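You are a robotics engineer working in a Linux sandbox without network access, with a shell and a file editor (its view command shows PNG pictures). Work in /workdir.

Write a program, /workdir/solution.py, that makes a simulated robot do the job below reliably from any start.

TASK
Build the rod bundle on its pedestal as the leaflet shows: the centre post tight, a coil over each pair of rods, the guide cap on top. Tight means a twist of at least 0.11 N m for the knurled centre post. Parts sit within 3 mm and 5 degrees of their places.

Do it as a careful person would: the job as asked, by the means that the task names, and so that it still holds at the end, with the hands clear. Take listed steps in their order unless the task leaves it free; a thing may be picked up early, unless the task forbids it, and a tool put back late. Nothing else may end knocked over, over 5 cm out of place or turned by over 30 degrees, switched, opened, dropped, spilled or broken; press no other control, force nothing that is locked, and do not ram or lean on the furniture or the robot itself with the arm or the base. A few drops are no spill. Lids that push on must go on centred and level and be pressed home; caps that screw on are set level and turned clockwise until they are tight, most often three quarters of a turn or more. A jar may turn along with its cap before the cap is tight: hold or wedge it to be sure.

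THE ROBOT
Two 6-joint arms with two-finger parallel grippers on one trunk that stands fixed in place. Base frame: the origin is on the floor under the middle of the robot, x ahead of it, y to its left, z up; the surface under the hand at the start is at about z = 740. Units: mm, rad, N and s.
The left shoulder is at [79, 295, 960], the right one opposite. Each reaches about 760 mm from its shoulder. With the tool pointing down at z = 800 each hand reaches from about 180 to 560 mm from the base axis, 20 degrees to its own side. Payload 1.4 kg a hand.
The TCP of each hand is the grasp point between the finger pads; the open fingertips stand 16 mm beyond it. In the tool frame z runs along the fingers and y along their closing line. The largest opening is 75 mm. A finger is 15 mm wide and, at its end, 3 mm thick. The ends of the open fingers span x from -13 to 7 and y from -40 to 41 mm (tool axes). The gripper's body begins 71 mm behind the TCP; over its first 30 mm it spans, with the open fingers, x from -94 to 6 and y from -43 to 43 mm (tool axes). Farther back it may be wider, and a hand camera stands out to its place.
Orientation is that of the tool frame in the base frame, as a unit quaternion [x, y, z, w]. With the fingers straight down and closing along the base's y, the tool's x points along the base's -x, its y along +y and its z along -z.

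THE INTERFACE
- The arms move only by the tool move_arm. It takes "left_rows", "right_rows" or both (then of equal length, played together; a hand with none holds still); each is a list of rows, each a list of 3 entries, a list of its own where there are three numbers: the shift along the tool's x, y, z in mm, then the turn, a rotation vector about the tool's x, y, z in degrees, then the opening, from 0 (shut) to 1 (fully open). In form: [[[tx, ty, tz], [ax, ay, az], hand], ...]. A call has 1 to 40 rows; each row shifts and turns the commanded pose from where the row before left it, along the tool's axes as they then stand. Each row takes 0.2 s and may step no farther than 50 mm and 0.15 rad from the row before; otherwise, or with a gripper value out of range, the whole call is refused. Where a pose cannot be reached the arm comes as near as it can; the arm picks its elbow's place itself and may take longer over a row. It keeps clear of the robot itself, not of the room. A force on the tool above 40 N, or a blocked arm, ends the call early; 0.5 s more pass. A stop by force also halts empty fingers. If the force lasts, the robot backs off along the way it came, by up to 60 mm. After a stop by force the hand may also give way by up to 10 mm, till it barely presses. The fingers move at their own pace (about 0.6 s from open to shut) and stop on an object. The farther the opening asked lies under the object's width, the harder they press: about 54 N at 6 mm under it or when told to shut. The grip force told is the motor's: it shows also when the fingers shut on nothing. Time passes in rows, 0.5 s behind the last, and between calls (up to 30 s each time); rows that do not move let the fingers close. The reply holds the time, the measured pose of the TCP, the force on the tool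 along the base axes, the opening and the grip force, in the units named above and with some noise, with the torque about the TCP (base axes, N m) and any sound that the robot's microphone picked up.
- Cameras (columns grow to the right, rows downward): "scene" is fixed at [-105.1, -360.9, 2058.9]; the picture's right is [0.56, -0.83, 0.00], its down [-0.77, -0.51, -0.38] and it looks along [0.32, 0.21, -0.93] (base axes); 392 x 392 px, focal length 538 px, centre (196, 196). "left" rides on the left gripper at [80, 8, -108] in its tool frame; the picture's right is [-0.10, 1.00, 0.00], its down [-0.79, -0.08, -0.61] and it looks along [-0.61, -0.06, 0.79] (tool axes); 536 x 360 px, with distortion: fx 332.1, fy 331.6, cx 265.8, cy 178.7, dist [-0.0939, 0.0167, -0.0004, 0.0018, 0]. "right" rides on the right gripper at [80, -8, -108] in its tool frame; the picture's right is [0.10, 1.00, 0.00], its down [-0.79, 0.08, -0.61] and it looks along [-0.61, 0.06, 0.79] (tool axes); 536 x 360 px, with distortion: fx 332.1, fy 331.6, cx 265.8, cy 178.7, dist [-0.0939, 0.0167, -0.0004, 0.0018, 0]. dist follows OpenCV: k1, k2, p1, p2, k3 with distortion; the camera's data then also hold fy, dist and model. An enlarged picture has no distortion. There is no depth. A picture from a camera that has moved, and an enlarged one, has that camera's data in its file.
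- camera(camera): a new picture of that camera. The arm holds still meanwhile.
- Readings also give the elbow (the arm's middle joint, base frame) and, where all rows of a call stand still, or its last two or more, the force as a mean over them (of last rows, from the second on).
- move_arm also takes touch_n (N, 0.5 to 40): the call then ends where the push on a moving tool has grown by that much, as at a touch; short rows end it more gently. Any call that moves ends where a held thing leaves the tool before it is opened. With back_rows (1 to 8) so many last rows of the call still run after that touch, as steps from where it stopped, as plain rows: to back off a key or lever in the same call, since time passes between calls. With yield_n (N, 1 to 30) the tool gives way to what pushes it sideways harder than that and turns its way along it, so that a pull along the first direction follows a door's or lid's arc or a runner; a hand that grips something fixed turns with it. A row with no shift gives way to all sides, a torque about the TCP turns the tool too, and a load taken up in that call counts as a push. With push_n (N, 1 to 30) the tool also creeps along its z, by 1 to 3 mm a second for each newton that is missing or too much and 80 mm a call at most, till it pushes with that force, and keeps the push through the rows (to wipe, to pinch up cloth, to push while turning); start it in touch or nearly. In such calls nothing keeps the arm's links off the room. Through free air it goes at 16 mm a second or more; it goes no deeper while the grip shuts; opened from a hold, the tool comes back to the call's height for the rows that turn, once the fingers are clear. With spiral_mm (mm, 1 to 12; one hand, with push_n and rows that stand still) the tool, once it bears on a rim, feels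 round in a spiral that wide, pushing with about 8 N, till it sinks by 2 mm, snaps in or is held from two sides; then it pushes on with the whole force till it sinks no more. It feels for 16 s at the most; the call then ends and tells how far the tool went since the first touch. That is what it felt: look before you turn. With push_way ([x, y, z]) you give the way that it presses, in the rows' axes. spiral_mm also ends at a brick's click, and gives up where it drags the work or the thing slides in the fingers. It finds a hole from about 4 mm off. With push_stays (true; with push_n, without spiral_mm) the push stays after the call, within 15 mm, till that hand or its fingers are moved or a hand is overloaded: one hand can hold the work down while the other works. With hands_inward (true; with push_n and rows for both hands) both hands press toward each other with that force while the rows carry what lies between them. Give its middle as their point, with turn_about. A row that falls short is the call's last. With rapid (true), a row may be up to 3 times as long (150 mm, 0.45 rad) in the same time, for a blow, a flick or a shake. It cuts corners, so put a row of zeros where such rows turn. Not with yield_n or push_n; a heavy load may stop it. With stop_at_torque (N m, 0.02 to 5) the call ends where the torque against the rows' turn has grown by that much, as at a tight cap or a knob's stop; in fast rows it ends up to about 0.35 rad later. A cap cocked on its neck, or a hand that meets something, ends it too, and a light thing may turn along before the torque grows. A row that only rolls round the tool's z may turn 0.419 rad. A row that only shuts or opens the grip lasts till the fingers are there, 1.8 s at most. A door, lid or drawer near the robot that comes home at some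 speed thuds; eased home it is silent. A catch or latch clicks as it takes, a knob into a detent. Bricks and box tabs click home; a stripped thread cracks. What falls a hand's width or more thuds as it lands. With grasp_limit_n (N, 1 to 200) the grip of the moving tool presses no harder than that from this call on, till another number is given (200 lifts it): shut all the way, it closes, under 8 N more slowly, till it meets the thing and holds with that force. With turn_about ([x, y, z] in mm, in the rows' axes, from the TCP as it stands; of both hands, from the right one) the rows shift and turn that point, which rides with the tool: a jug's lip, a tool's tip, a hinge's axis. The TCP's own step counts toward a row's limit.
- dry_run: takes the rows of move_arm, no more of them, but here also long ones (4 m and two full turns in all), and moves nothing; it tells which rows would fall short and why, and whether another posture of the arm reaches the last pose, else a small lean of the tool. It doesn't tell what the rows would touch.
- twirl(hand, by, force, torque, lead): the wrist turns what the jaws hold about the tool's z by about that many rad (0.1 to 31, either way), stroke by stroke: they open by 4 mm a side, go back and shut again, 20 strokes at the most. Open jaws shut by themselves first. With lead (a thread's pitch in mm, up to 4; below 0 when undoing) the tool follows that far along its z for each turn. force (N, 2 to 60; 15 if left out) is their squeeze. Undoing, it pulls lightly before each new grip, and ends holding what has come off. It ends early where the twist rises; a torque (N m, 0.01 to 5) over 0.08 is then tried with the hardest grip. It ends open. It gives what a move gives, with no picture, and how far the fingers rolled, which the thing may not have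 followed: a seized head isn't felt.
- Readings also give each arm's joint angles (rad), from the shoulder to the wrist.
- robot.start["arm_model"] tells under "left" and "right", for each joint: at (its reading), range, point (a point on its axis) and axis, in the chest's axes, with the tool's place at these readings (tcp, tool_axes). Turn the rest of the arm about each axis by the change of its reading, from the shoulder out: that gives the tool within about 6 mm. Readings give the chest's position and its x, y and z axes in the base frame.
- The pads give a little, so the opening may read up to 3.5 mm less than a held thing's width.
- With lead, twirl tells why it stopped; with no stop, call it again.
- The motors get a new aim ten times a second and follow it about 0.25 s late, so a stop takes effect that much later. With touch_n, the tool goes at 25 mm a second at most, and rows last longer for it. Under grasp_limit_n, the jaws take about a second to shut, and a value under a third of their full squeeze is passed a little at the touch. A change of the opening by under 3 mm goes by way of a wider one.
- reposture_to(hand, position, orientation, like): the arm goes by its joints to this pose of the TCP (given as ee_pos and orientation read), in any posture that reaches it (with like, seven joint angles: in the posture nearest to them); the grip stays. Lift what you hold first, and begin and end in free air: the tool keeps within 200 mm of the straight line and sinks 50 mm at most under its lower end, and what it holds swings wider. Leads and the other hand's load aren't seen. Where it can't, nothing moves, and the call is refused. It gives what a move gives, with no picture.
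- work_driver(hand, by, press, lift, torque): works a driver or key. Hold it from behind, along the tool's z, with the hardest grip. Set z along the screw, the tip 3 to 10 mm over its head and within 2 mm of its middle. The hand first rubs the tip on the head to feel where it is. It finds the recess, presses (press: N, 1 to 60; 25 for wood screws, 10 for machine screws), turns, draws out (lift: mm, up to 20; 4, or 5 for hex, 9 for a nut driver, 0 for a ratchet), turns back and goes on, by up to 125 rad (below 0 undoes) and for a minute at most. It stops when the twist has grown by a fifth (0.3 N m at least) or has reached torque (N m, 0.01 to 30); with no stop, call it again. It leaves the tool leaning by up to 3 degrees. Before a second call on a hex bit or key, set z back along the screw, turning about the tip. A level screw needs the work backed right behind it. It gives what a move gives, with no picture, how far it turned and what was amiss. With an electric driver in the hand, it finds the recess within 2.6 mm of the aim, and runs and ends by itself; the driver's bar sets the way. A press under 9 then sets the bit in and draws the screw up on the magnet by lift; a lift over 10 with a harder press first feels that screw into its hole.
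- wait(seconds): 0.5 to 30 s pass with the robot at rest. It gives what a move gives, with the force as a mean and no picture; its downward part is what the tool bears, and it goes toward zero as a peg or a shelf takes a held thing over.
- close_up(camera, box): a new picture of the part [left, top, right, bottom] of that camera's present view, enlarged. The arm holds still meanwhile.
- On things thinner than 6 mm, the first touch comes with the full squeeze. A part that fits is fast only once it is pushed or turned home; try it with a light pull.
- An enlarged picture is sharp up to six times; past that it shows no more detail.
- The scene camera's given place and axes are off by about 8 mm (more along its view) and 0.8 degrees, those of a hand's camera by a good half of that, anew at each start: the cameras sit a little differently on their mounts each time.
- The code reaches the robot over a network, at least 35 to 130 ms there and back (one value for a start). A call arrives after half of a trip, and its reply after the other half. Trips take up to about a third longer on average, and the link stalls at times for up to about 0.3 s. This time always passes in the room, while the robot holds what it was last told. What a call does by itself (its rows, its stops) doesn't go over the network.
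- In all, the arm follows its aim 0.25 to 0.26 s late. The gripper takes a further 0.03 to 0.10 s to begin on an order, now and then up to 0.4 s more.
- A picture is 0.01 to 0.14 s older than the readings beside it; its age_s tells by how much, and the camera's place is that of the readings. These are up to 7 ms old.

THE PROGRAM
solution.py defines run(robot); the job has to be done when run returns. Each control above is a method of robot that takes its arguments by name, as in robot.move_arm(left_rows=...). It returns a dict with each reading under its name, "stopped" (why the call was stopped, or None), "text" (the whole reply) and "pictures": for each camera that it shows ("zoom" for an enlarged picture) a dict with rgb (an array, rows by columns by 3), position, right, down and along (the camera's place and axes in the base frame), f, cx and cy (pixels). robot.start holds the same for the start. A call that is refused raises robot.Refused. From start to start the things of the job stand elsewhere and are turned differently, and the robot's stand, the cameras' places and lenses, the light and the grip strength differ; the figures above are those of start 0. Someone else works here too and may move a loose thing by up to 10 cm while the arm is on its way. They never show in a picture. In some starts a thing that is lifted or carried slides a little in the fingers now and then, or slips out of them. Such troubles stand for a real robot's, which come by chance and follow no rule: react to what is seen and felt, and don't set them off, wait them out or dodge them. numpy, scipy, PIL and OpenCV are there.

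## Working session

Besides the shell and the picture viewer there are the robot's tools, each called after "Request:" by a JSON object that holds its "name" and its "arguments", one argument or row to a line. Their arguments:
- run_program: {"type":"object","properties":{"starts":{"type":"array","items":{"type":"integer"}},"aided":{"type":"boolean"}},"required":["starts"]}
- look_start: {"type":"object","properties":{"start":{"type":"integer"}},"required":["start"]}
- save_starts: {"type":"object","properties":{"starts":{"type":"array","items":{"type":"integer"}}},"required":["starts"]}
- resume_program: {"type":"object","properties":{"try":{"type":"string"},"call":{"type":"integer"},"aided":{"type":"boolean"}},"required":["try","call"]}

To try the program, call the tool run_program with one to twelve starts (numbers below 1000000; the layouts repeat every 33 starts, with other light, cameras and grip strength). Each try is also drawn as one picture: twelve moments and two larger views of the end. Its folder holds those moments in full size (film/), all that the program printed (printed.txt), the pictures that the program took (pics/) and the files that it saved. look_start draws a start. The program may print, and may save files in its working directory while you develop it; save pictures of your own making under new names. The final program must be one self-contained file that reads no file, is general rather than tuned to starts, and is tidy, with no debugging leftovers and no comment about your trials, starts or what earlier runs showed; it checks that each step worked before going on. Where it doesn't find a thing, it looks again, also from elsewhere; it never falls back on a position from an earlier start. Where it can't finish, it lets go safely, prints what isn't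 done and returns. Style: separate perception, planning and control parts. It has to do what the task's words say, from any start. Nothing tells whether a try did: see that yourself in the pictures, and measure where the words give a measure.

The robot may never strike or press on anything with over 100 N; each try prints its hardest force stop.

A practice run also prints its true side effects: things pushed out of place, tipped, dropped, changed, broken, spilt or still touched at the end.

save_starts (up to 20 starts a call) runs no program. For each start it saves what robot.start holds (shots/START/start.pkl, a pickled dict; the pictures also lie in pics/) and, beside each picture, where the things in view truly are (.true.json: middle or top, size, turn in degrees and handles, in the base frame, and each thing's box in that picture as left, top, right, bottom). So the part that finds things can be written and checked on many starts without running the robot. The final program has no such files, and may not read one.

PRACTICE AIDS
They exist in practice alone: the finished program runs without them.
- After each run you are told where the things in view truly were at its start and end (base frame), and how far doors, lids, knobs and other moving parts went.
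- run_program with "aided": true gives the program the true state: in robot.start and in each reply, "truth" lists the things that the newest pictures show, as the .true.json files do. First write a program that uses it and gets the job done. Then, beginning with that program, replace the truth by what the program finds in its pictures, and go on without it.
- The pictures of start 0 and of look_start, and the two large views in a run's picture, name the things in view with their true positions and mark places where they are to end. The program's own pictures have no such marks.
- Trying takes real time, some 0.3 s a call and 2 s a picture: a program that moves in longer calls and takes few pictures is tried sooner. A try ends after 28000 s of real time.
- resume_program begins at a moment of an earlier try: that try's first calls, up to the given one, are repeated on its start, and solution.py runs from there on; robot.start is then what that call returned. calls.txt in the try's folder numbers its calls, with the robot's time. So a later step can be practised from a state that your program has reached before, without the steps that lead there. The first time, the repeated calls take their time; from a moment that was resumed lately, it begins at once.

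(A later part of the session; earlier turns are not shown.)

```bash
cd /workdir; cat src/a_geometry.py; cat src/e_finding.py
```

```text
"""Builds the rod bundle on its pedestal: collar, centre post, eight rods, four coils, guide cap.

The file has six parts: geometry, models of the things and of the robot, perception, planning,
control, and the job itself.  Lengths are in mm, angles in rad, poses are 4 x 4 matrices.
"""
from copy import copy
from dataclasses import dataclass, replace

import cv2
import numpy as np
from scipy.optimize import least_squares
from scipy.spatial.transform import Rotation

# =====================================================================================
# Geometry
# =====================================================================================
DEG = np.pi / 180
UP = np.array([0.0, 0.0, 1.0])
TABLE_Z = 740.0


def pose(R, p=(0, 0, 0)):
    R, p = np.asarray(R, float), np.asarray(p, float)
    T = np.zeros(np.broadcast_shapes(R.shape[:-2], p.shape[:-1]) + (4, 4))
    T[..., :3, :3], T[..., :3, 3], T[..., 3, 3] = R, p, 1
    return T


def shift(p):
    return pose(np.eye(3), p)


def rise(height):
    return shift(np.multiply.outer(height, UP))


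def turn(axis, angle):
    i, j = {"x": (1, 2), "y": (2, 0), "z": (0, 1)}[axis]
    T = np.zeros(np.shape(angle) + (4, 4)) + np.eye(4)
    T[..., i, i] = T[..., j, j] = np.cos(angle)
    T[..., j, i], T[..., i, j] = np.sin(angle), -np.sin(angle)
    return T


def inverse(T):
    R = np.swapaxes(T[..., :3, :3], -1, -2)
    return pose(R, -(R @ T[..., :3, 3:])[..., 0])


def apply(T, P):
    """Points P (..., 3) carried by one pose, or points (n, 3) carried by each of many poses."""
    moved = np.asarray(P, float) @ np.swapaxes(T[..., :3, :3], -1, -2)
    return moved + (T[:3, 3] if T.ndim == 2 else T[..., None, :3, 3])


def twist(x):
    """The pose for a shift x[:3] and a rotation vector x[3:]."""
    return pose(Rotation.from_rotvec(x[..., 3:]).as_matrix(), x[..., :3])


def untwist(T):
    return np.concatenate([T[..., :3, 3], Rotation.from_matrix(T[..., :3, :3]).as_rotvec()], -1)


def unit(v):
    v = np.asarray(v, float)
    return v / (np.linalg.norm(v, axis=-1, keepdims=True) + 1e-12)


def distance(a, b):
    return np.linalg.norm(np.subtract(a, b), axis=-1)


def angle_between(a, b):
    return np.arccos(np.clip((unit(a) * unit(b)).sum(-1), -1, 1))


def aligning(a, b):
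    """The smallest rotation that takes direction a to direction b."""
    return twist(np.r_[0, 0, 0, unit(np.cross(a, b)) * angle_between(a, b)])


def turned_about(T, rotation, point):
    return shift(point) @ rotation @ shift(-np.asarray(point)) @ T


def spread(T, mm, degrees, frame=None):
    """Covariance of a twist of T, from deviations along and about the axes of another frame.

    Without a frame, these are the world's axes at T's origin."""
    between = inverse(T) @ (shift(T[:3, 3]) if frame is None else frame)
    R = between[:3, :3]
    A = np.block([[R, np.cross(between[:3, 3], R.T).T], [np.zeros((3, 3)), R]])
    A = A * np.r_[np.ones(3) * mm, np.ones(3) * degrees * DEG]
    return A @ A.T


def grid(*axes):
    """All combinations of the given values, one flat array for each."""
    return [a.ravel() for a in np.meshgrid(*axes, indexing="ij")]


def hand_down(yaw, pitch):
    """Fingers down, then leaning by pitch toward the direction yaw; the camera is on the other side."""
    return turn("z", yaw) @ turn("y", np.pi - pitch)


# =====================================================================================
# Perception: finding the things, and where the hands truly are
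# =====================================================================================
def colour_features(image):
    """Red and blue against green, and brightness, all as logarithms."""
    logs = np.log(image + 2)
    return logs[..., 0] - logs[..., 1], logs[..., 2] - logs[..., 1], logs.mean(-1)


class Palette:
    """Tells colours apart relative to the green table, as each camera has a cast of its own."""

    def __init__(self, views):
        red, blue, light = colour_features(np.vstack([view.image for view in views]))
        green = (red > -0.5) & (red < -0.12) & (blue > -0.3) & (blue < 0) & (light > 3.5)
        self.red, self.blue, self.light = (np.median(feature[green]) for feature in (red, blue, light))

    def masks(self, view):
        red, blue, light = colour_features(view.image)
        red, blue = red - self.red, blue - self.blue
        table = (np.hypot(red, blue) < 0.09) & (view.hidden == 0)
        light = light - (np.percentile(light[table], 70) if table.mean() > 0.03 else self.light)
        copper = (red > 0.47) & (blue < -0.1)
        cream = (red > 0.17) & (red < 0.4) & (blue > -0.16) & (blue < 0.03) & (light > -0.25)
        near_copper = cv2.dilate(np.uint8(copper), np.ones((5, 5), np.uint8)) > 0
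        masks = {"table": table, "copper": copper, "cream": cream, "blue": blue > 0.7, "bluish": blue > 0.38,
                 "brass": (red > 0.15) & (blue < -0.16) & ~near_copper,
                 "white": (red > 0.12) & (blue > 0.04) & (blue < 0.25) & (light > -0.4),
                 "black": (red > 0.08) & (blue > 0.03) & (blue < 0.36) & (light < -0.55)}
        return {name: mask & (view.hidden == 0) for name, mask in masks.items()}


def blob_places(view, mask, shape):
    """Middles of the patches of a mask that have about the size of this shape."""
    mask = cv2.morphologyEx(np.uint8(mask), cv2.MORPH_CLOSE, np.ones((3, 3), np.uint8))
    mask = cv2.morphologyEx(mask, cv2.MORPH_OPEN, np.ones((3, 3), np.uint8))
    _, _, stats, centres = cv2.connectedComponentsWithStats(mask)
    stand = shape.standing(shape.postures[0], TABLE_Z)
    places = []
    for area, centre in zip(stats[1:, cv2.CC_STAT_AREA], centres[1:]):
        place = view.at_height(centre, apply(stand, shape.middle)[2])
        if area > 12 and distance(place, view.eye) < 750:
            expected = view.silhouette(Thing(shape, shift(place * (1, 1, 0)) @ stand).pieces()).sum()
            if 0.2 * expected < area < 3.5 * expected:
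                places.append(place)
    return places


def outline_guesses(view, mask, shape, place, stands):
    """Poses over the origin, each moved to where its outline covers the mask best near a place.

    Gives those poses, how much they cover, and what share of their outline that is."""
    likely = np.where(view.hidden, 0, np.where(mask, 1, -0.7))
    patch, likely = view.patch(likely, place, 2.2 * shape.size, 110)
    guesses = []
    for stand in stands:
        height = apply(stand, shape.middle)[2]
        middle = patch.at_height((55, 55), height)
        outline = patch.silhouette(shape.coloured(shift(middle * (1, 1, 0)) @ stand))
        cover = cv2.matchTemplate(likely, np.float32(outline[20:90, 20:90]), cv2.TM_CCORR)
        _, best, _, corner = cv2.minMaxLoc(cover)
        middle = patch.at_height(np.add(corner, 35), height)
        guesses.append((shift(middle * (1, 1, 0)) @ stand, best, best / max(outline.sum(), 1)))
    return [np.array(column) for column in zip(*guesses)]


def best_spin(view, fit):
    """A fit in that turn about its axis which shows the small marks best."""
    turned = [fit.pose @ turn("z", spin * DEG) for spin in fit.shape.spins]
    return max((fit_edges(view, Thing(fit.shape, T, spread(T, 1.5, (3, 3, 8), T))) for T in turned),
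               key=lambda other: other.score) if len(turned) > 1 else fit


def recognise(view, mask, shape, place, postures, floors, tries=4):
    """The best fit of a shape near a place; its score is for both edges and colour.

    The postures that cover most of the mask are tried, and in any case the first one."""
    stands = [shape.standing(posture, floor) for posture in postures for floor in floors]
    poses, covers, shares = outline_guesses(view, mask, shape, place, stands)
    if shares[np.argmax(covers)] < 0.05:
        return None
    order, first = np.argsort(-covers)[:tries], np.argmax(covers[:len(floors)])
    fits = {i: fit_edges(view, Thing(shape, poses[i], spread(poses[i], (4, 4, 3 + len(floors)), 6)))
            for i in (*order, first)}
    fullest = max(order, key=lambda i: fits[i].score + covers[i] / covers.max())
    fits = [best_spin(view, fits[i]) for i in sorted({fullest, first})]
    for fit in fits:
        outline = (view.silhouette(shape.coloured(fit.pose)) > 0) & (view.hidden == 0)
        fit.score *= min(1.0, mask[outline].sum() / (0.45 * outline.sum() + 1))
    return max(fits, key=merit)


def colour_share(view, masks, thing):
    """The share of a thing's visible outline that has its colour just inside; of a rod, only the nose counts."""
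    edges = visible_edges(view, thing.shape, thing.pose)
    if thing.shape is ROD:
        edges = edges[(edges[:, 2] > ROD.NOSE + 1) & (edges[:, 2] < ROD.LENGTH - 2)]
    inside = view.project(apply(thing.pose, edges[:, :3] - 1.8 * edges[:, 3:6]))
    return view.lookup(masks[thing.shape.colour], inside).sum() / max(len(edges), 1)


def fit_in_all(views, thing):
    """A thing fitted to several views in turn, with the mean of their scores."""
    fits = [thing]
    for view in views * 2:
        fits.append(refit(view, fits[-1], 0.7, 0.5))
    fits = fits[-len(views):]
    return replace(fits[-1], score=np.mean([fit.score for fit in fits]), found=sum(fit.found for fit in fits))


def recognise_anyhow(views, shape, place):
    """The best fit of a shape near a place, in any posture and at any height, from views with their masks."""
    heights = place[2] + np.arange(-30, 31, 4.0)
    around = np.stack(grid(*[np.linspace(-0.7, 0.7, 25) * shape.size] * 2, heights - place[2]), -1) + place
    inside = np.all([view.lookup(masks[shape.colour] | (view.hidden > 0), view.project(around), True)
                     for view, masks in views], axis=0)
    inside &= np.any([view.lookup(masks[shape.colour], view.project(around)) for view, masks in views], axis=0)
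    if not inside.any():
        return None
    middle = np.median(around[inside], axis=0)
    stands = rise(middle[2]) @ shape.any_postures @ shift(-shape.middle)
    guesses = [outline_guesses(view, masks[shape.colour] & (view.hidden == 0), shape, middle, stands)
               for view, masks in views]
    order = np.argsort(-sum(covers / max(covers.max(), 1) for _, covers, _ in guesses))[:16]
    views = [view for view, _ in views]
    starts = [best_spin(views[0], fit_edges(views[0], Thing(shape, T, spread(T, 5, 10)))) for T in guesses[0][0][order]]
    return max((fit_in_all(views, start) for start in starts), key=merit)


def find_fingertips(view, opening):
    """How far the fingers are shifted from where the camera's given place would have them."""
    shape = Fingertips(opening)
    edges = shape.edges(view.eye)
    shifts = shift(np.stack(grid(*[np.arange(-18, 18.1, 1.5)] * 3), -1))
    light = colour_features(view.image)[2]
    contrast = sum(side * view.lookup(light, view.project(apply(shifts, edges[:, :3] + side * edges[:, 3:6])))
                   for side in (1, -1))
    T = shifts[np.argmax(contrast.clip(-0.5, 0.5).mean(1))]
    return fit_edges(view, Thing(shape, T, spread(T, 3, 0.01)))


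def find_leaflet(views):
    """The leaflet's pose from pairs of a view and its masks: white within its border, table around it."""
    half, along = LEAFLET.WIDTH / 2, np.linspace(-0.9, 0.9, 13) * LEAFLET.WIDTH / 2
    heights = np.linspace(15, 200, 7)

    def border(gap):
        front = np.c_[0 * along - gap, along, 0 * along] if gap > 0 else LEAFLET.sheet(along, 0 * along - gap)
        return np.vstack([front, LEAFLET.sheet(*grid((-half - gap, half + gap), heights))])

    best = np.array([600.0, 0, 0])
    for steps, counts, gap in (((12, 20, 5 * DEG), (18, 15, 3), 14), ((3, 4, 1.25 * DEG), (6, 7, 4), 5)):
        x, y, yaw = grid(*[b + s * np.arange(-n, n + 1) for b, s, n in zip(best, steps, counts)])
        poses = shift(np.c_[x, y, 0 * x + TABLE_Z]) @ turn("z", yaw)
        inner, outer = apply(poses, border(-gap)), apply(poses, border(gap))
        votes = sum((view.lookup(masks["white"], view.project(inner))
                     & view.lookup(masks["table"], view.project(outer))).sum(1) for view, masks in views)
        winners = votes >= 0.95 * votes.max()
        best = np.array([x[winners].mean(), y[winners].mean(), yaw[winners].mean()])
    return Thing(LEAFLET, shift((best[0], best[1], TABLE_Z)) @ turn("z", best[2]), fitted=True)


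def table_bounds(views):
    """The least and greatest x and y at which the table is seen."""
    points = []
    for view, masks in views:
        solid = cv2.erode(np.uint8(masks["table"]), np.ones((7, 7), np.uint8))
        points.append(view.at_height(np.argwhere(solid[::3, ::3])[:, ::-1] * 3, TABLE_Z))
    return np.percentile(np.vstack(points)[:, :2], (0.1, 99.9), axis=0)


def bare_spots(views):
    """Places on the table, each with the radius within which nothing but table was seen."""
    x, y = np.arange(150, 700, 10), np.arange(-600, 600, 10)
    cells = np.stack(grid(x, y, [TABLE_Z]), -1)
    bare = np.any([view.lookup(masks["table"], view.project(cells)) for view, masks in views], axis=0)
    room = cv2.distanceTransform(np.pad(np.uint8(bare).reshape(len(x), -1), 1), cv2.DIST_L2, 5)[1:-1, 1:-1]
    return np.c_[cells, 10 * room.ravel()][bare]


def update_stock(scene, views, shape, upset=False):
    """Brings the loose things of one kind up to date with wide views, given as pairs with their masks."""
    alike = (PEDESTAL, COLLAR) if shape is COLLAR or not upset else ()
    backdrop = [box_corners(*scene.SHELF)] + [piece for thing in scene.things for piece in thing.pieces()
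                                              if thing.fitted and thing.shape in (LEAFLET, shape, *alike)]
    views = [(view.without(backdrop, 4), masks) for view, masks in views]
    places, near = [], 12 + shape.size / 4
    for view, masks in views:
        mask = masks[shape.colour] & (view.hidden == 0)
        places += [(view, mask, place) for place in blob_places(view, mask, shape) if scene.on_table(place)]
    for thing in scene.loose(shape):
        in_view = any(distance(view.eye, thing.middle) < 450 and view.shows(apply(thing.pose, shape.corners)).all()
                      for view, _ in views)
        seen = any(distance(place[:2], thing.middle[:2]) < near for *_, place in places)
        if in_view and not seen and not thing.inspected:
            scene.things.remove(thing)
    places.sort(key=lambda entry: -entry[0].shows(circle(shape.size / 2, entry[2], 12)).mean()
                + distance(entry[0].eye, entry[2]) / 1000)
    tried = []
    for view, mask, place in places:
        known = any(distance(place[:2], thing.middle[:2]) < near and thing.score > 0.7 and thing.found > 45
                    for thing in scene.loose(shape))
        if known or sum(distance(place, old) < near for old in tried) > 1:
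            continue
        tried.append(place)
        floors = scene.floors(shape, place) if upset else scene.floors()
        fit = recognise(view, mask, shape, place, shape.all_postures if upset else shape.postures, floors, 3)
        if fit and fit.score > (0.25 if upset else 0.35) + 0.12 * scene.letdowns(fit):
< truncated lines 316-336 >
...places):
    """The rack near a point: cream within the border of its top, and a blue nose over each of these places."""
    noses = places + UP * (ROD.BLUE - RACK.DEPTH)
    cream = masks["cream"] & (view.silhouette(scene.fitted(PEDESTAL)[0].pieces()) == 0)
    others = [thing for thing in scene.things if scene.holder(thing).shape is not RACK]
    to_blue = cv2.distanceTransform(np.uint8(~masks["blue"]), cv2.DIST_L2, 3) / view.scale(near + 100 * UP)

    def ranked(T, steps, counts, gap):
        x, y, yaw = grid(*[step * np.arange(-n, n + 1) for step, n in zip(steps, counts)])
        poses = T @ shift(np.c_[x, y, 0 * x]) @ turn("z", yaw * DEG)
        inner, outer, under = (view.lookup(cream, view.project(apply(poses, points))) for points in
                               (RACK.border(-gap), RACK.border(gap), RACK.border(gap) - 2 * UP * RACK.HALF))
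        nose_gaps = view.lookup(to_blue, view.project(apply(poses, noses)), 99)
        return poses[np.argsort(-(inner & ~(outer & under)).sum(1) - 3 * np.exp(-(nose_gaps / gap) ** 2).sum(1))]

    rough, fits = ranked(shift(np.r_[near[:2], RACK.TOP]), (9, 9, 8), (13, 13, 22), 9), []
    for _ in range(4):
        T = ranked(rough[0], (2, 2, 1.5), (6, 6, 5), 2.5)[0]
        rough = rough[distance(apply(rough, RACK.PLACES[:1])[:, 0], apply(rough[0], RACK.PLACES[0])) > 15]
        rack = Thing(RACK, T, spread(T, (4, 4, 2), (0.4, 0.4, 2)))
        rack = fit_edges(view.among(others + racked_rods(rack, places)), rack)
        absent = sum(nose_absent(view, masks, rod) for rod in racked_rods(rack, places))
        fits.append(replace(rack, score=rack.score * 0.88 ** absent))
    return max(fits, key=merit)


def spot_rack(scene, views):
    """The full rack, from the wide view that shows it best."""
    backdrop = [piece for thing in scene.things if thing.fitted for piece in thing.pieces()]
    best = Thing(RACK, np.eye(4))
    for view, masks in views:
        for place in blob_places(view, masks["cream"] & (view.without(backdrop, 4).hidden == 0), RACK):
            if scene.on_table(place) and merit(best) < 65:
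                best = max(best, find_rack(scene, view, masks, place, RACK.PLACES), key=merit)
    return best


def bar_likeness(view, masks):
    """From 0 to 1, how clearly each pixel lies on a bar about as wide as a rod: a dark or a less green one."""
    size = int(4.5 * ROD.RADIUS * view.scale(view.at_height(view.centre, TABLE_Z))) | 1
    disc = cv2.getStructuringElement(cv2.MORPH_ELLIPSE, (size, size))
    red, _, light = colour_features(view.image)
    least, most = (cv2.morphologyEx(red, kind, disc) for kind in (cv2.MORPH_OPEN, cv2.MORPH_CLOSE))
    green = np.median(red[masks["table"]]) if masks["table"].any() else -0.26
    dark = (least > green + 0.14) | (most > green + 0.25)
    bar = np.maximum((least < green + 0.14) * (red - least) / 0.16,
                     dark * cv2.morphologyEx(light, cv2.MORPH_BLACKHAT, disc) / 0.3)
    return np.clip(bar - 0.2, 0, 1) * (view.hidden == 0)


def may_rest(scene, poses):
    """Whether a rod could rest at each pose: clear of other things, and level, upright or leaning on one of them."""
    axis = apply(poses, np.outer(np.linspace(5, ROD.LENGTH - 5, 12), UP))
    gaps = scene.gaps_at(axis, [rod for rod in scene.loose(ROD) if scene.holder(rod) is rod])
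    leans = np.where(axis[..., 2] > np.percentile(axis[..., 2], 30, axis=1, keepdims=True), gaps, np.inf).min(1) < 10
    return (gaps.min(1) > -2) & (leans | (abs(poses[:, 2, 2]) < 0.08) | (poses[:, 2, 2] > 0.998))


def pierces(scene, poses):
    """Whether a rod at each pose would pass through the pedestal or the collar."""
    axis = apply(poses, np.outer(np.linspace(5, ROD.LENGTH - 5, 25), UP))
    return np.min([base.distance(axis) for base in scene.bases], axis=(0, -1)) < -1.5


def trace_rod(scene, views, pixel):
    """The rod whose nose the first view shows at a pixel, along whichever way all views show a bar."""
    view, postures = views[0][0], all_ways(steepest=120, step=3)
    ray, poses = view.rays(pixel), []
    for floor in [TABLE_Z] + scene.floors(ROD, view.at_height(pixel, TABLE_Z)):
        height = floor + ROD.RADIUS + np.maximum(*np.outer((ROD.BLUE, ROD.BLUE - ROD.LENGTH), postures[:, 2, 2]))
        poses.append(shift(view.eye + np.outer((height - view.eye[2]) / ray[2], ray)) @ postures @ rise(-ROD.BLUE))
    poses = np.vstack(poses)
    body, beyond, nose = (apply(poses, np.outer(heights, UP))
                          for heights in (np.arange(3, 96, 6), (-7, -12, -17), [ROD.BLUE]))
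    votes = 1.5 * (abs(poses[:, 2, 2]) < 0.01) + 6 * may_rest(scene, poses) - 30 * pierces(scene, poses)
    for other, masks in views:
        slack = np.ones((1 if other is view else int(5 * other.scale(nose[0, 0])) | 1,) * 2, np.uint8)
        bars, blue = cv2.dilate(bar_likeness(other, masks), slack), cv2.dilate(np.uint8(masks["bluish"]), slack)
        votes += (other.lookup(bars, other.project(body)).sum(1) - other.lookup(bars, other.project(beyond)).sum(1)
                  + 4 * other.lookup(blue, other.project(nose))[:, 0]) * (1 if other is view else 0.6)
    fits = [fit_edges(view, Thing(ROD, T, spread(T, 2, (2, 2, 0.1), T @ rise(ROD.BLUE))))
            for T in poses[np.r_[np.argsort(-votes)[:5], np.argmax(votes * (poses[:, 2, 2] > 0.9999))]]]
    return max([fit for fit in fits if not pierces(scene, fit.pose)] or [Thing(ROD, fits[0].pose)], key=merit)


def stray_noses(scene, view, masks, known):
    """The pixels at which a view shows what may be a blue nose, other than these rods'; the bluest first."""
    print_area = LEAFLET.sheet(*grid((-LEAFLET.WIDTH / 2, LEAFLET.WIDTH / 2), (25, LEAFLET.LENGTH)))
    hidden = [box_corners(*scene.SHELF), apply(scene.fitted(LEAFLET)[0].pose, print_area)]
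    around_nose = np.vstack([circle(8, UP * z, 8) for z in (ROD.NOSE - 3, ROD.LENGTH + 3)])
    hidden += [apply(rod.pose, around_nose) for rod in known]
    free, blueness, noses = view.without(hidden, 3).hidden == 0, colour_features(view.image)[1], []
    for colour in ("bluish", "blue"):
        mask = cv2.morphologyEx(np.uint8(masks[colour]), cv2.MORPH_CLOSE, np.ones((3, 3), np.uint8))
        _, labels, stats, centres = cv2.connectedComponentsWithStats(mask)
        for label, (area, centre) in enumerate(zip(stats[:, cv2.CC_STAT_AREA], centres)):
            place = view.at_height(centre, TABLE_Z)
            scale = view.scale(place)
            if (label and scene.on_table(place) and 20 < area / scale ** 2 < 400 and view.lookup(free, centre)
                    and all(distance(centre, other) > 12 * scale for _, other in noses)):
                noses.append((np.percentile(blueness[labels == label], 80), centre))
    return [centre for _, centre in sorted(noses, key=lambda nose: -nose[0])]


def update_rods(scene, view, masks):
    """Adds the missing rods that a wide view shows: standing in the rack, or strayed."""
    for rod in racked_rods(scene.loose(RACK)[0]):
        if (scene.missing(ROD) > 0 and not nose_absent(view, masks, rod)
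                and all(distance(other.middle, rod.middle) > 15 for other in scene.loose(ROD))):
            fit = refit(view.among(scene.things), rod, 2.0, 1.0)
            if fit.score > 0.7 + 0.1 * scene.letdowns(fit) and fit.found > 15:
                scene.things.append(rod)
    fits = [trace_rod(scene, [(view, masks)], pixel)
            for pixel in stray_noses(scene, view, masks, scene.loose(ROD) + scene.fitted(ROD))[:3]]
    for fit in sorted(fits, key=merit, reverse=True)[:max(scene.missing(ROD), 0)]:
        if fit.score > 0.65 + 0.1 * scene.letdowns(fit) and fit.found > 45:
            scene.things.append(fit)


def pinched(shape, T, frame):
    """A part that was at T in the tool's frame, once the pads have squared and centred it."""
    point = apply(frame, PAD)
    T = turned_about(T, aligning(T[:3, 2], T[:3, 2] * (1, 0, 1)), apply(T, point))
    T = shift(-apply(T, point) * (0, 1, 0)) @ T
    return Thing(shape, T, spread(T, (1.5, 0.5, 1.0), (1.0, 2.5, 2.5), shift(PAD)))


def nose_slide(view, masks, T):
    """How far a rod that was at T has slid along itself, going by where its blue nose is seen."""
    heights, slides = np.arange(92.5, 126), np.arange(-25.0, 13)
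    radii = np.interp(heights, (ROD.TAPER, ROD.LENGTH), (ROD.RADIUS, ROD.TIP))
    facing = unit(apply(inverse(T), view.eye) * (1, 1, 0))
    P = apply(T @ rise(slides), np.outer(radii, facing) + np.outer(heights, UP))
    shown = view.shows(P)
    for rod in [thing for thing in view.blockers if thing.shape is ROD]:
        for point in apply(rod.pose, np.outer(ROD.BLUE + np.array([-6, 0, 6]), UP)):
            shown &= np.linalg.norm(np.cross(unit(P - view.eye), point - view.eye), axis=-1) > 5.5
    bluish, blue = (shown & view.lookup(masks[colour], view.project(P), False) for colour in ("bluish", "blue"))
    votes = np.select([heights < ROD.NOSE, heights < ROD.LENGTH], [-1 * bluish, 1 * blue + bluish - shown],
                      -0.5 * blue).sum(1)
    best = np.argmax(votes)
    return slides[best] if votes[best] > max(votes[abs(slides) < 3].max() + 2, 6) else 0.0


def foot_support(view, rod):
    """How many more of the edges around a rod's lower end are seen at their places than are not."""
    edges = visible_edges(view, ROD, rod.pose)
    edges = edges[edges[:, 2] < 1]
    if not len(edges):
        return 0
    found, normal, weight = match_edges(view, rod.pose, edges, 2)
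    error = ((found - view.project(apply(rod.pose, edges[:, :3]))) * normal).sum(1)
    return 2 * ((weight > 0.3) & (abs(error) < 1.2)).sum() - len(edges)


def fit_held(view, masks, tool, held):
    """The part in a hand, in the tool's frame.  Where it isn't as before, it is sought slid and swung.

    The camera sees a rod's swing from the front, so that only its lower end can tell of one."""
    T, is_rod = tool @ held.pose, held.shape is ROD
    loose = spread(T, (2, 0.5, 2), (1, 4, 3), tool @ shift(PAD))
    slid = nose_slide(view, masks, T) if is_rod else 0.0
    near = held.cov + loose / 50 + spread(T, (0, 0, min(abs(slid), 3)), 0, T)
    starts = T @ rise(np.unique([slid] if abs(slid) > 9 else [0, slid / 2, slid]))
    best = max((fit_edges(view, Thing(held.shape, start, near)) for start in starts), key=merit)
    T = best.pose if slid else T
    slides = (0,) if is_rod else range(-15, 16, 5)
    for enough, gain, slides, swings in ((0.93, 6, (0,), (0,)), (0.7, 15, slides, range(-30, 31, 6))):
        if best.score < enough:
            pads, axis = apply(tool, PAD), np.r_[0, 0, 0, tool[:3, 1]]
            starts = [turned_about(T @ rise(float(slide)), twist(axis * swing * DEG), pads)
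                      for slide, swing in zip(*grid(slides, swings))]
            fit = max((fit_edges(view, Thing(held.shape, start, loose)) for start in starts), key=merit)
            fit = fit_edges(view, Thing(held.shape, fit.pose, loose))
            if (merit(fit) > merit(best) + gain and fit.found > best.found + gain / 2
                    and (not is_rod or foot_support(view, fit) > foot_support(view, best))):
                best = fit
    return replace(best, pose=inverse(tool) @ best.pose)


def foot_on(view, T, level):
    """Where a rod near pose T meets a light face at a level: going down the rod, the first step to brighter."""
    eye = apply(inverse(T), view.eye)
    rim = circle(ROD.RADIUS - 0.5, (0, 0, 0), 36)
    feet = T @ rise((level - T[2, 3]) / T[2, 2] + np.arange(12, -12, -0.2))
    pixels = view.project(apply(feet, rim[unit(rim) @ unit(eye * (1, 1, 0)) > 0.6]))
    light = cv2.remap(colour_features(view.image)[2], np.float32(pixels), None, cv2.INTER_LINEAR,
                      borderMode=cv2.BORDER_REPLICATE).mean(1)
    steps = light[6:] - light[:-6]
    peaks = 4 + np.flatnonzero((steps[1:-1] >= steps[:-2]) & (steps[1:-1] > steps[2:])
                               & (steps[1:-1] > max(0.1, 0.4 * steps.max())))
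    if not len(peaks) or view.lookup(view.hidden, pixels[max(peaks[0] - 12, 0):peaks[0] + 5]).any():
        return None
    return view.at_height(view.project(feet[peaks[0], :3, 3]), level)


def with_foot_at(T, foot):
    """The pose of a held rod, swung and slid in the pads so that its lower end is at a point."""
    swung = turned_about(T, aligning(T[:3, 3] - PAD, foot - PAD), PAD)
    return pose(swung[:3, :3], foot)


@dataclass
class Sighting:
    """The pedestal as fitted in the frame of a tool, and the joint angles at the time."""

    kinematics: Kinematics
    joints: np.ndarray
    pedestal: Thing


def agreeing(sightings):
    """The largest group of sightings that put the pedestal at about one place.  The leaflet shows it too."""
    places = np.array([(s.kinematics.tool(s.joints) @ s.pedestal.pose)[:3, 3] for s in sightings])
    near = distance(places[:, None], places) < 80
    best = np.argmax(near @ [merit(sighting.pedestal) for sighting in sightings])
    return [sighting for sighting, agrees in zip(sightings, near[best]) if agrees]


def calibrate(sightings):
    """Fits the errors of the arms so that all sightings agree on a level pedestal; gives that pedestal."""
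    groups = []
    first = sightings[0].kinematics.tool(sightings[0].joints) @ sightings[0].pedestal.pose
    start = np.r_[first[:2, 3], np.arctan2(first[1, 0], first[0, 0])]
    for kinematics in {sighting.kinematics: None for sighting in sightings}:
        own = [sighting for sighting in sightings if sighting.kinematics is kinematics]
        q = np.array([sighting.joints for sighting in own])
        seen, weights = [], []
        for sighting, tool in zip(own, kinematics.tool(q)):
            T = sighting.pedestal.pose
            quarter = QUARTERS[np.argmax((tool @ T @ QUARTERS)[:, :3, 0] @ first[:3, 0])]
            cov = sighting.pedestal.cov + spread(T, 0.35, 0.12)
            seen.append((T, inverse(quarter)))
            weights.append(np.linalg.cholesky(np.linalg.inv(cov)).T)
        groups.append((kinematics, q, kinematics.gravity_torque(q), *np.swapaxes(seen, 0, 1), np.array(weights)))

    def pedestal_pose(x):
        return shift((x[0], x[1], TABLE_Z + PEDESTAL.HEIGHT)) @ turn("z", x[2])

    def residuals(x):
        parts = [x[3:]]
        for (kinematics, q, torque, seen, quarters, weights), errors in zip(groups, x[3:].reshape(-1, 24)):
            kinematics.errors = errors * kinematics.ERROR_SIZE
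            miss = untwist(inverse(kinematics.tool(q, torque) @ seen) @ pedestal_pose(x) @ quarters)
            miss = np.einsum("nij,nj->ni", weights, miss)
            parts.append((miss / (1 + (miss ** 2).sum(1, keepdims=True) / 25) ** 0.25).ravel())
        return np.concatenate(parts)

    x = least_squares(residuals, np.r_[start, np.zeros(24 * len(groups))], x_scale="jac").x
    misfit = np.sqrt(np.mean(residuals(x)[len(x) - 3:] ** 2))
    return Thing(PEDESTAL, pedestal_pose(x), spread(pedestal_pose(x), 0.3, 0.1), 1 / max(misfit, 1), fitted=True)
```

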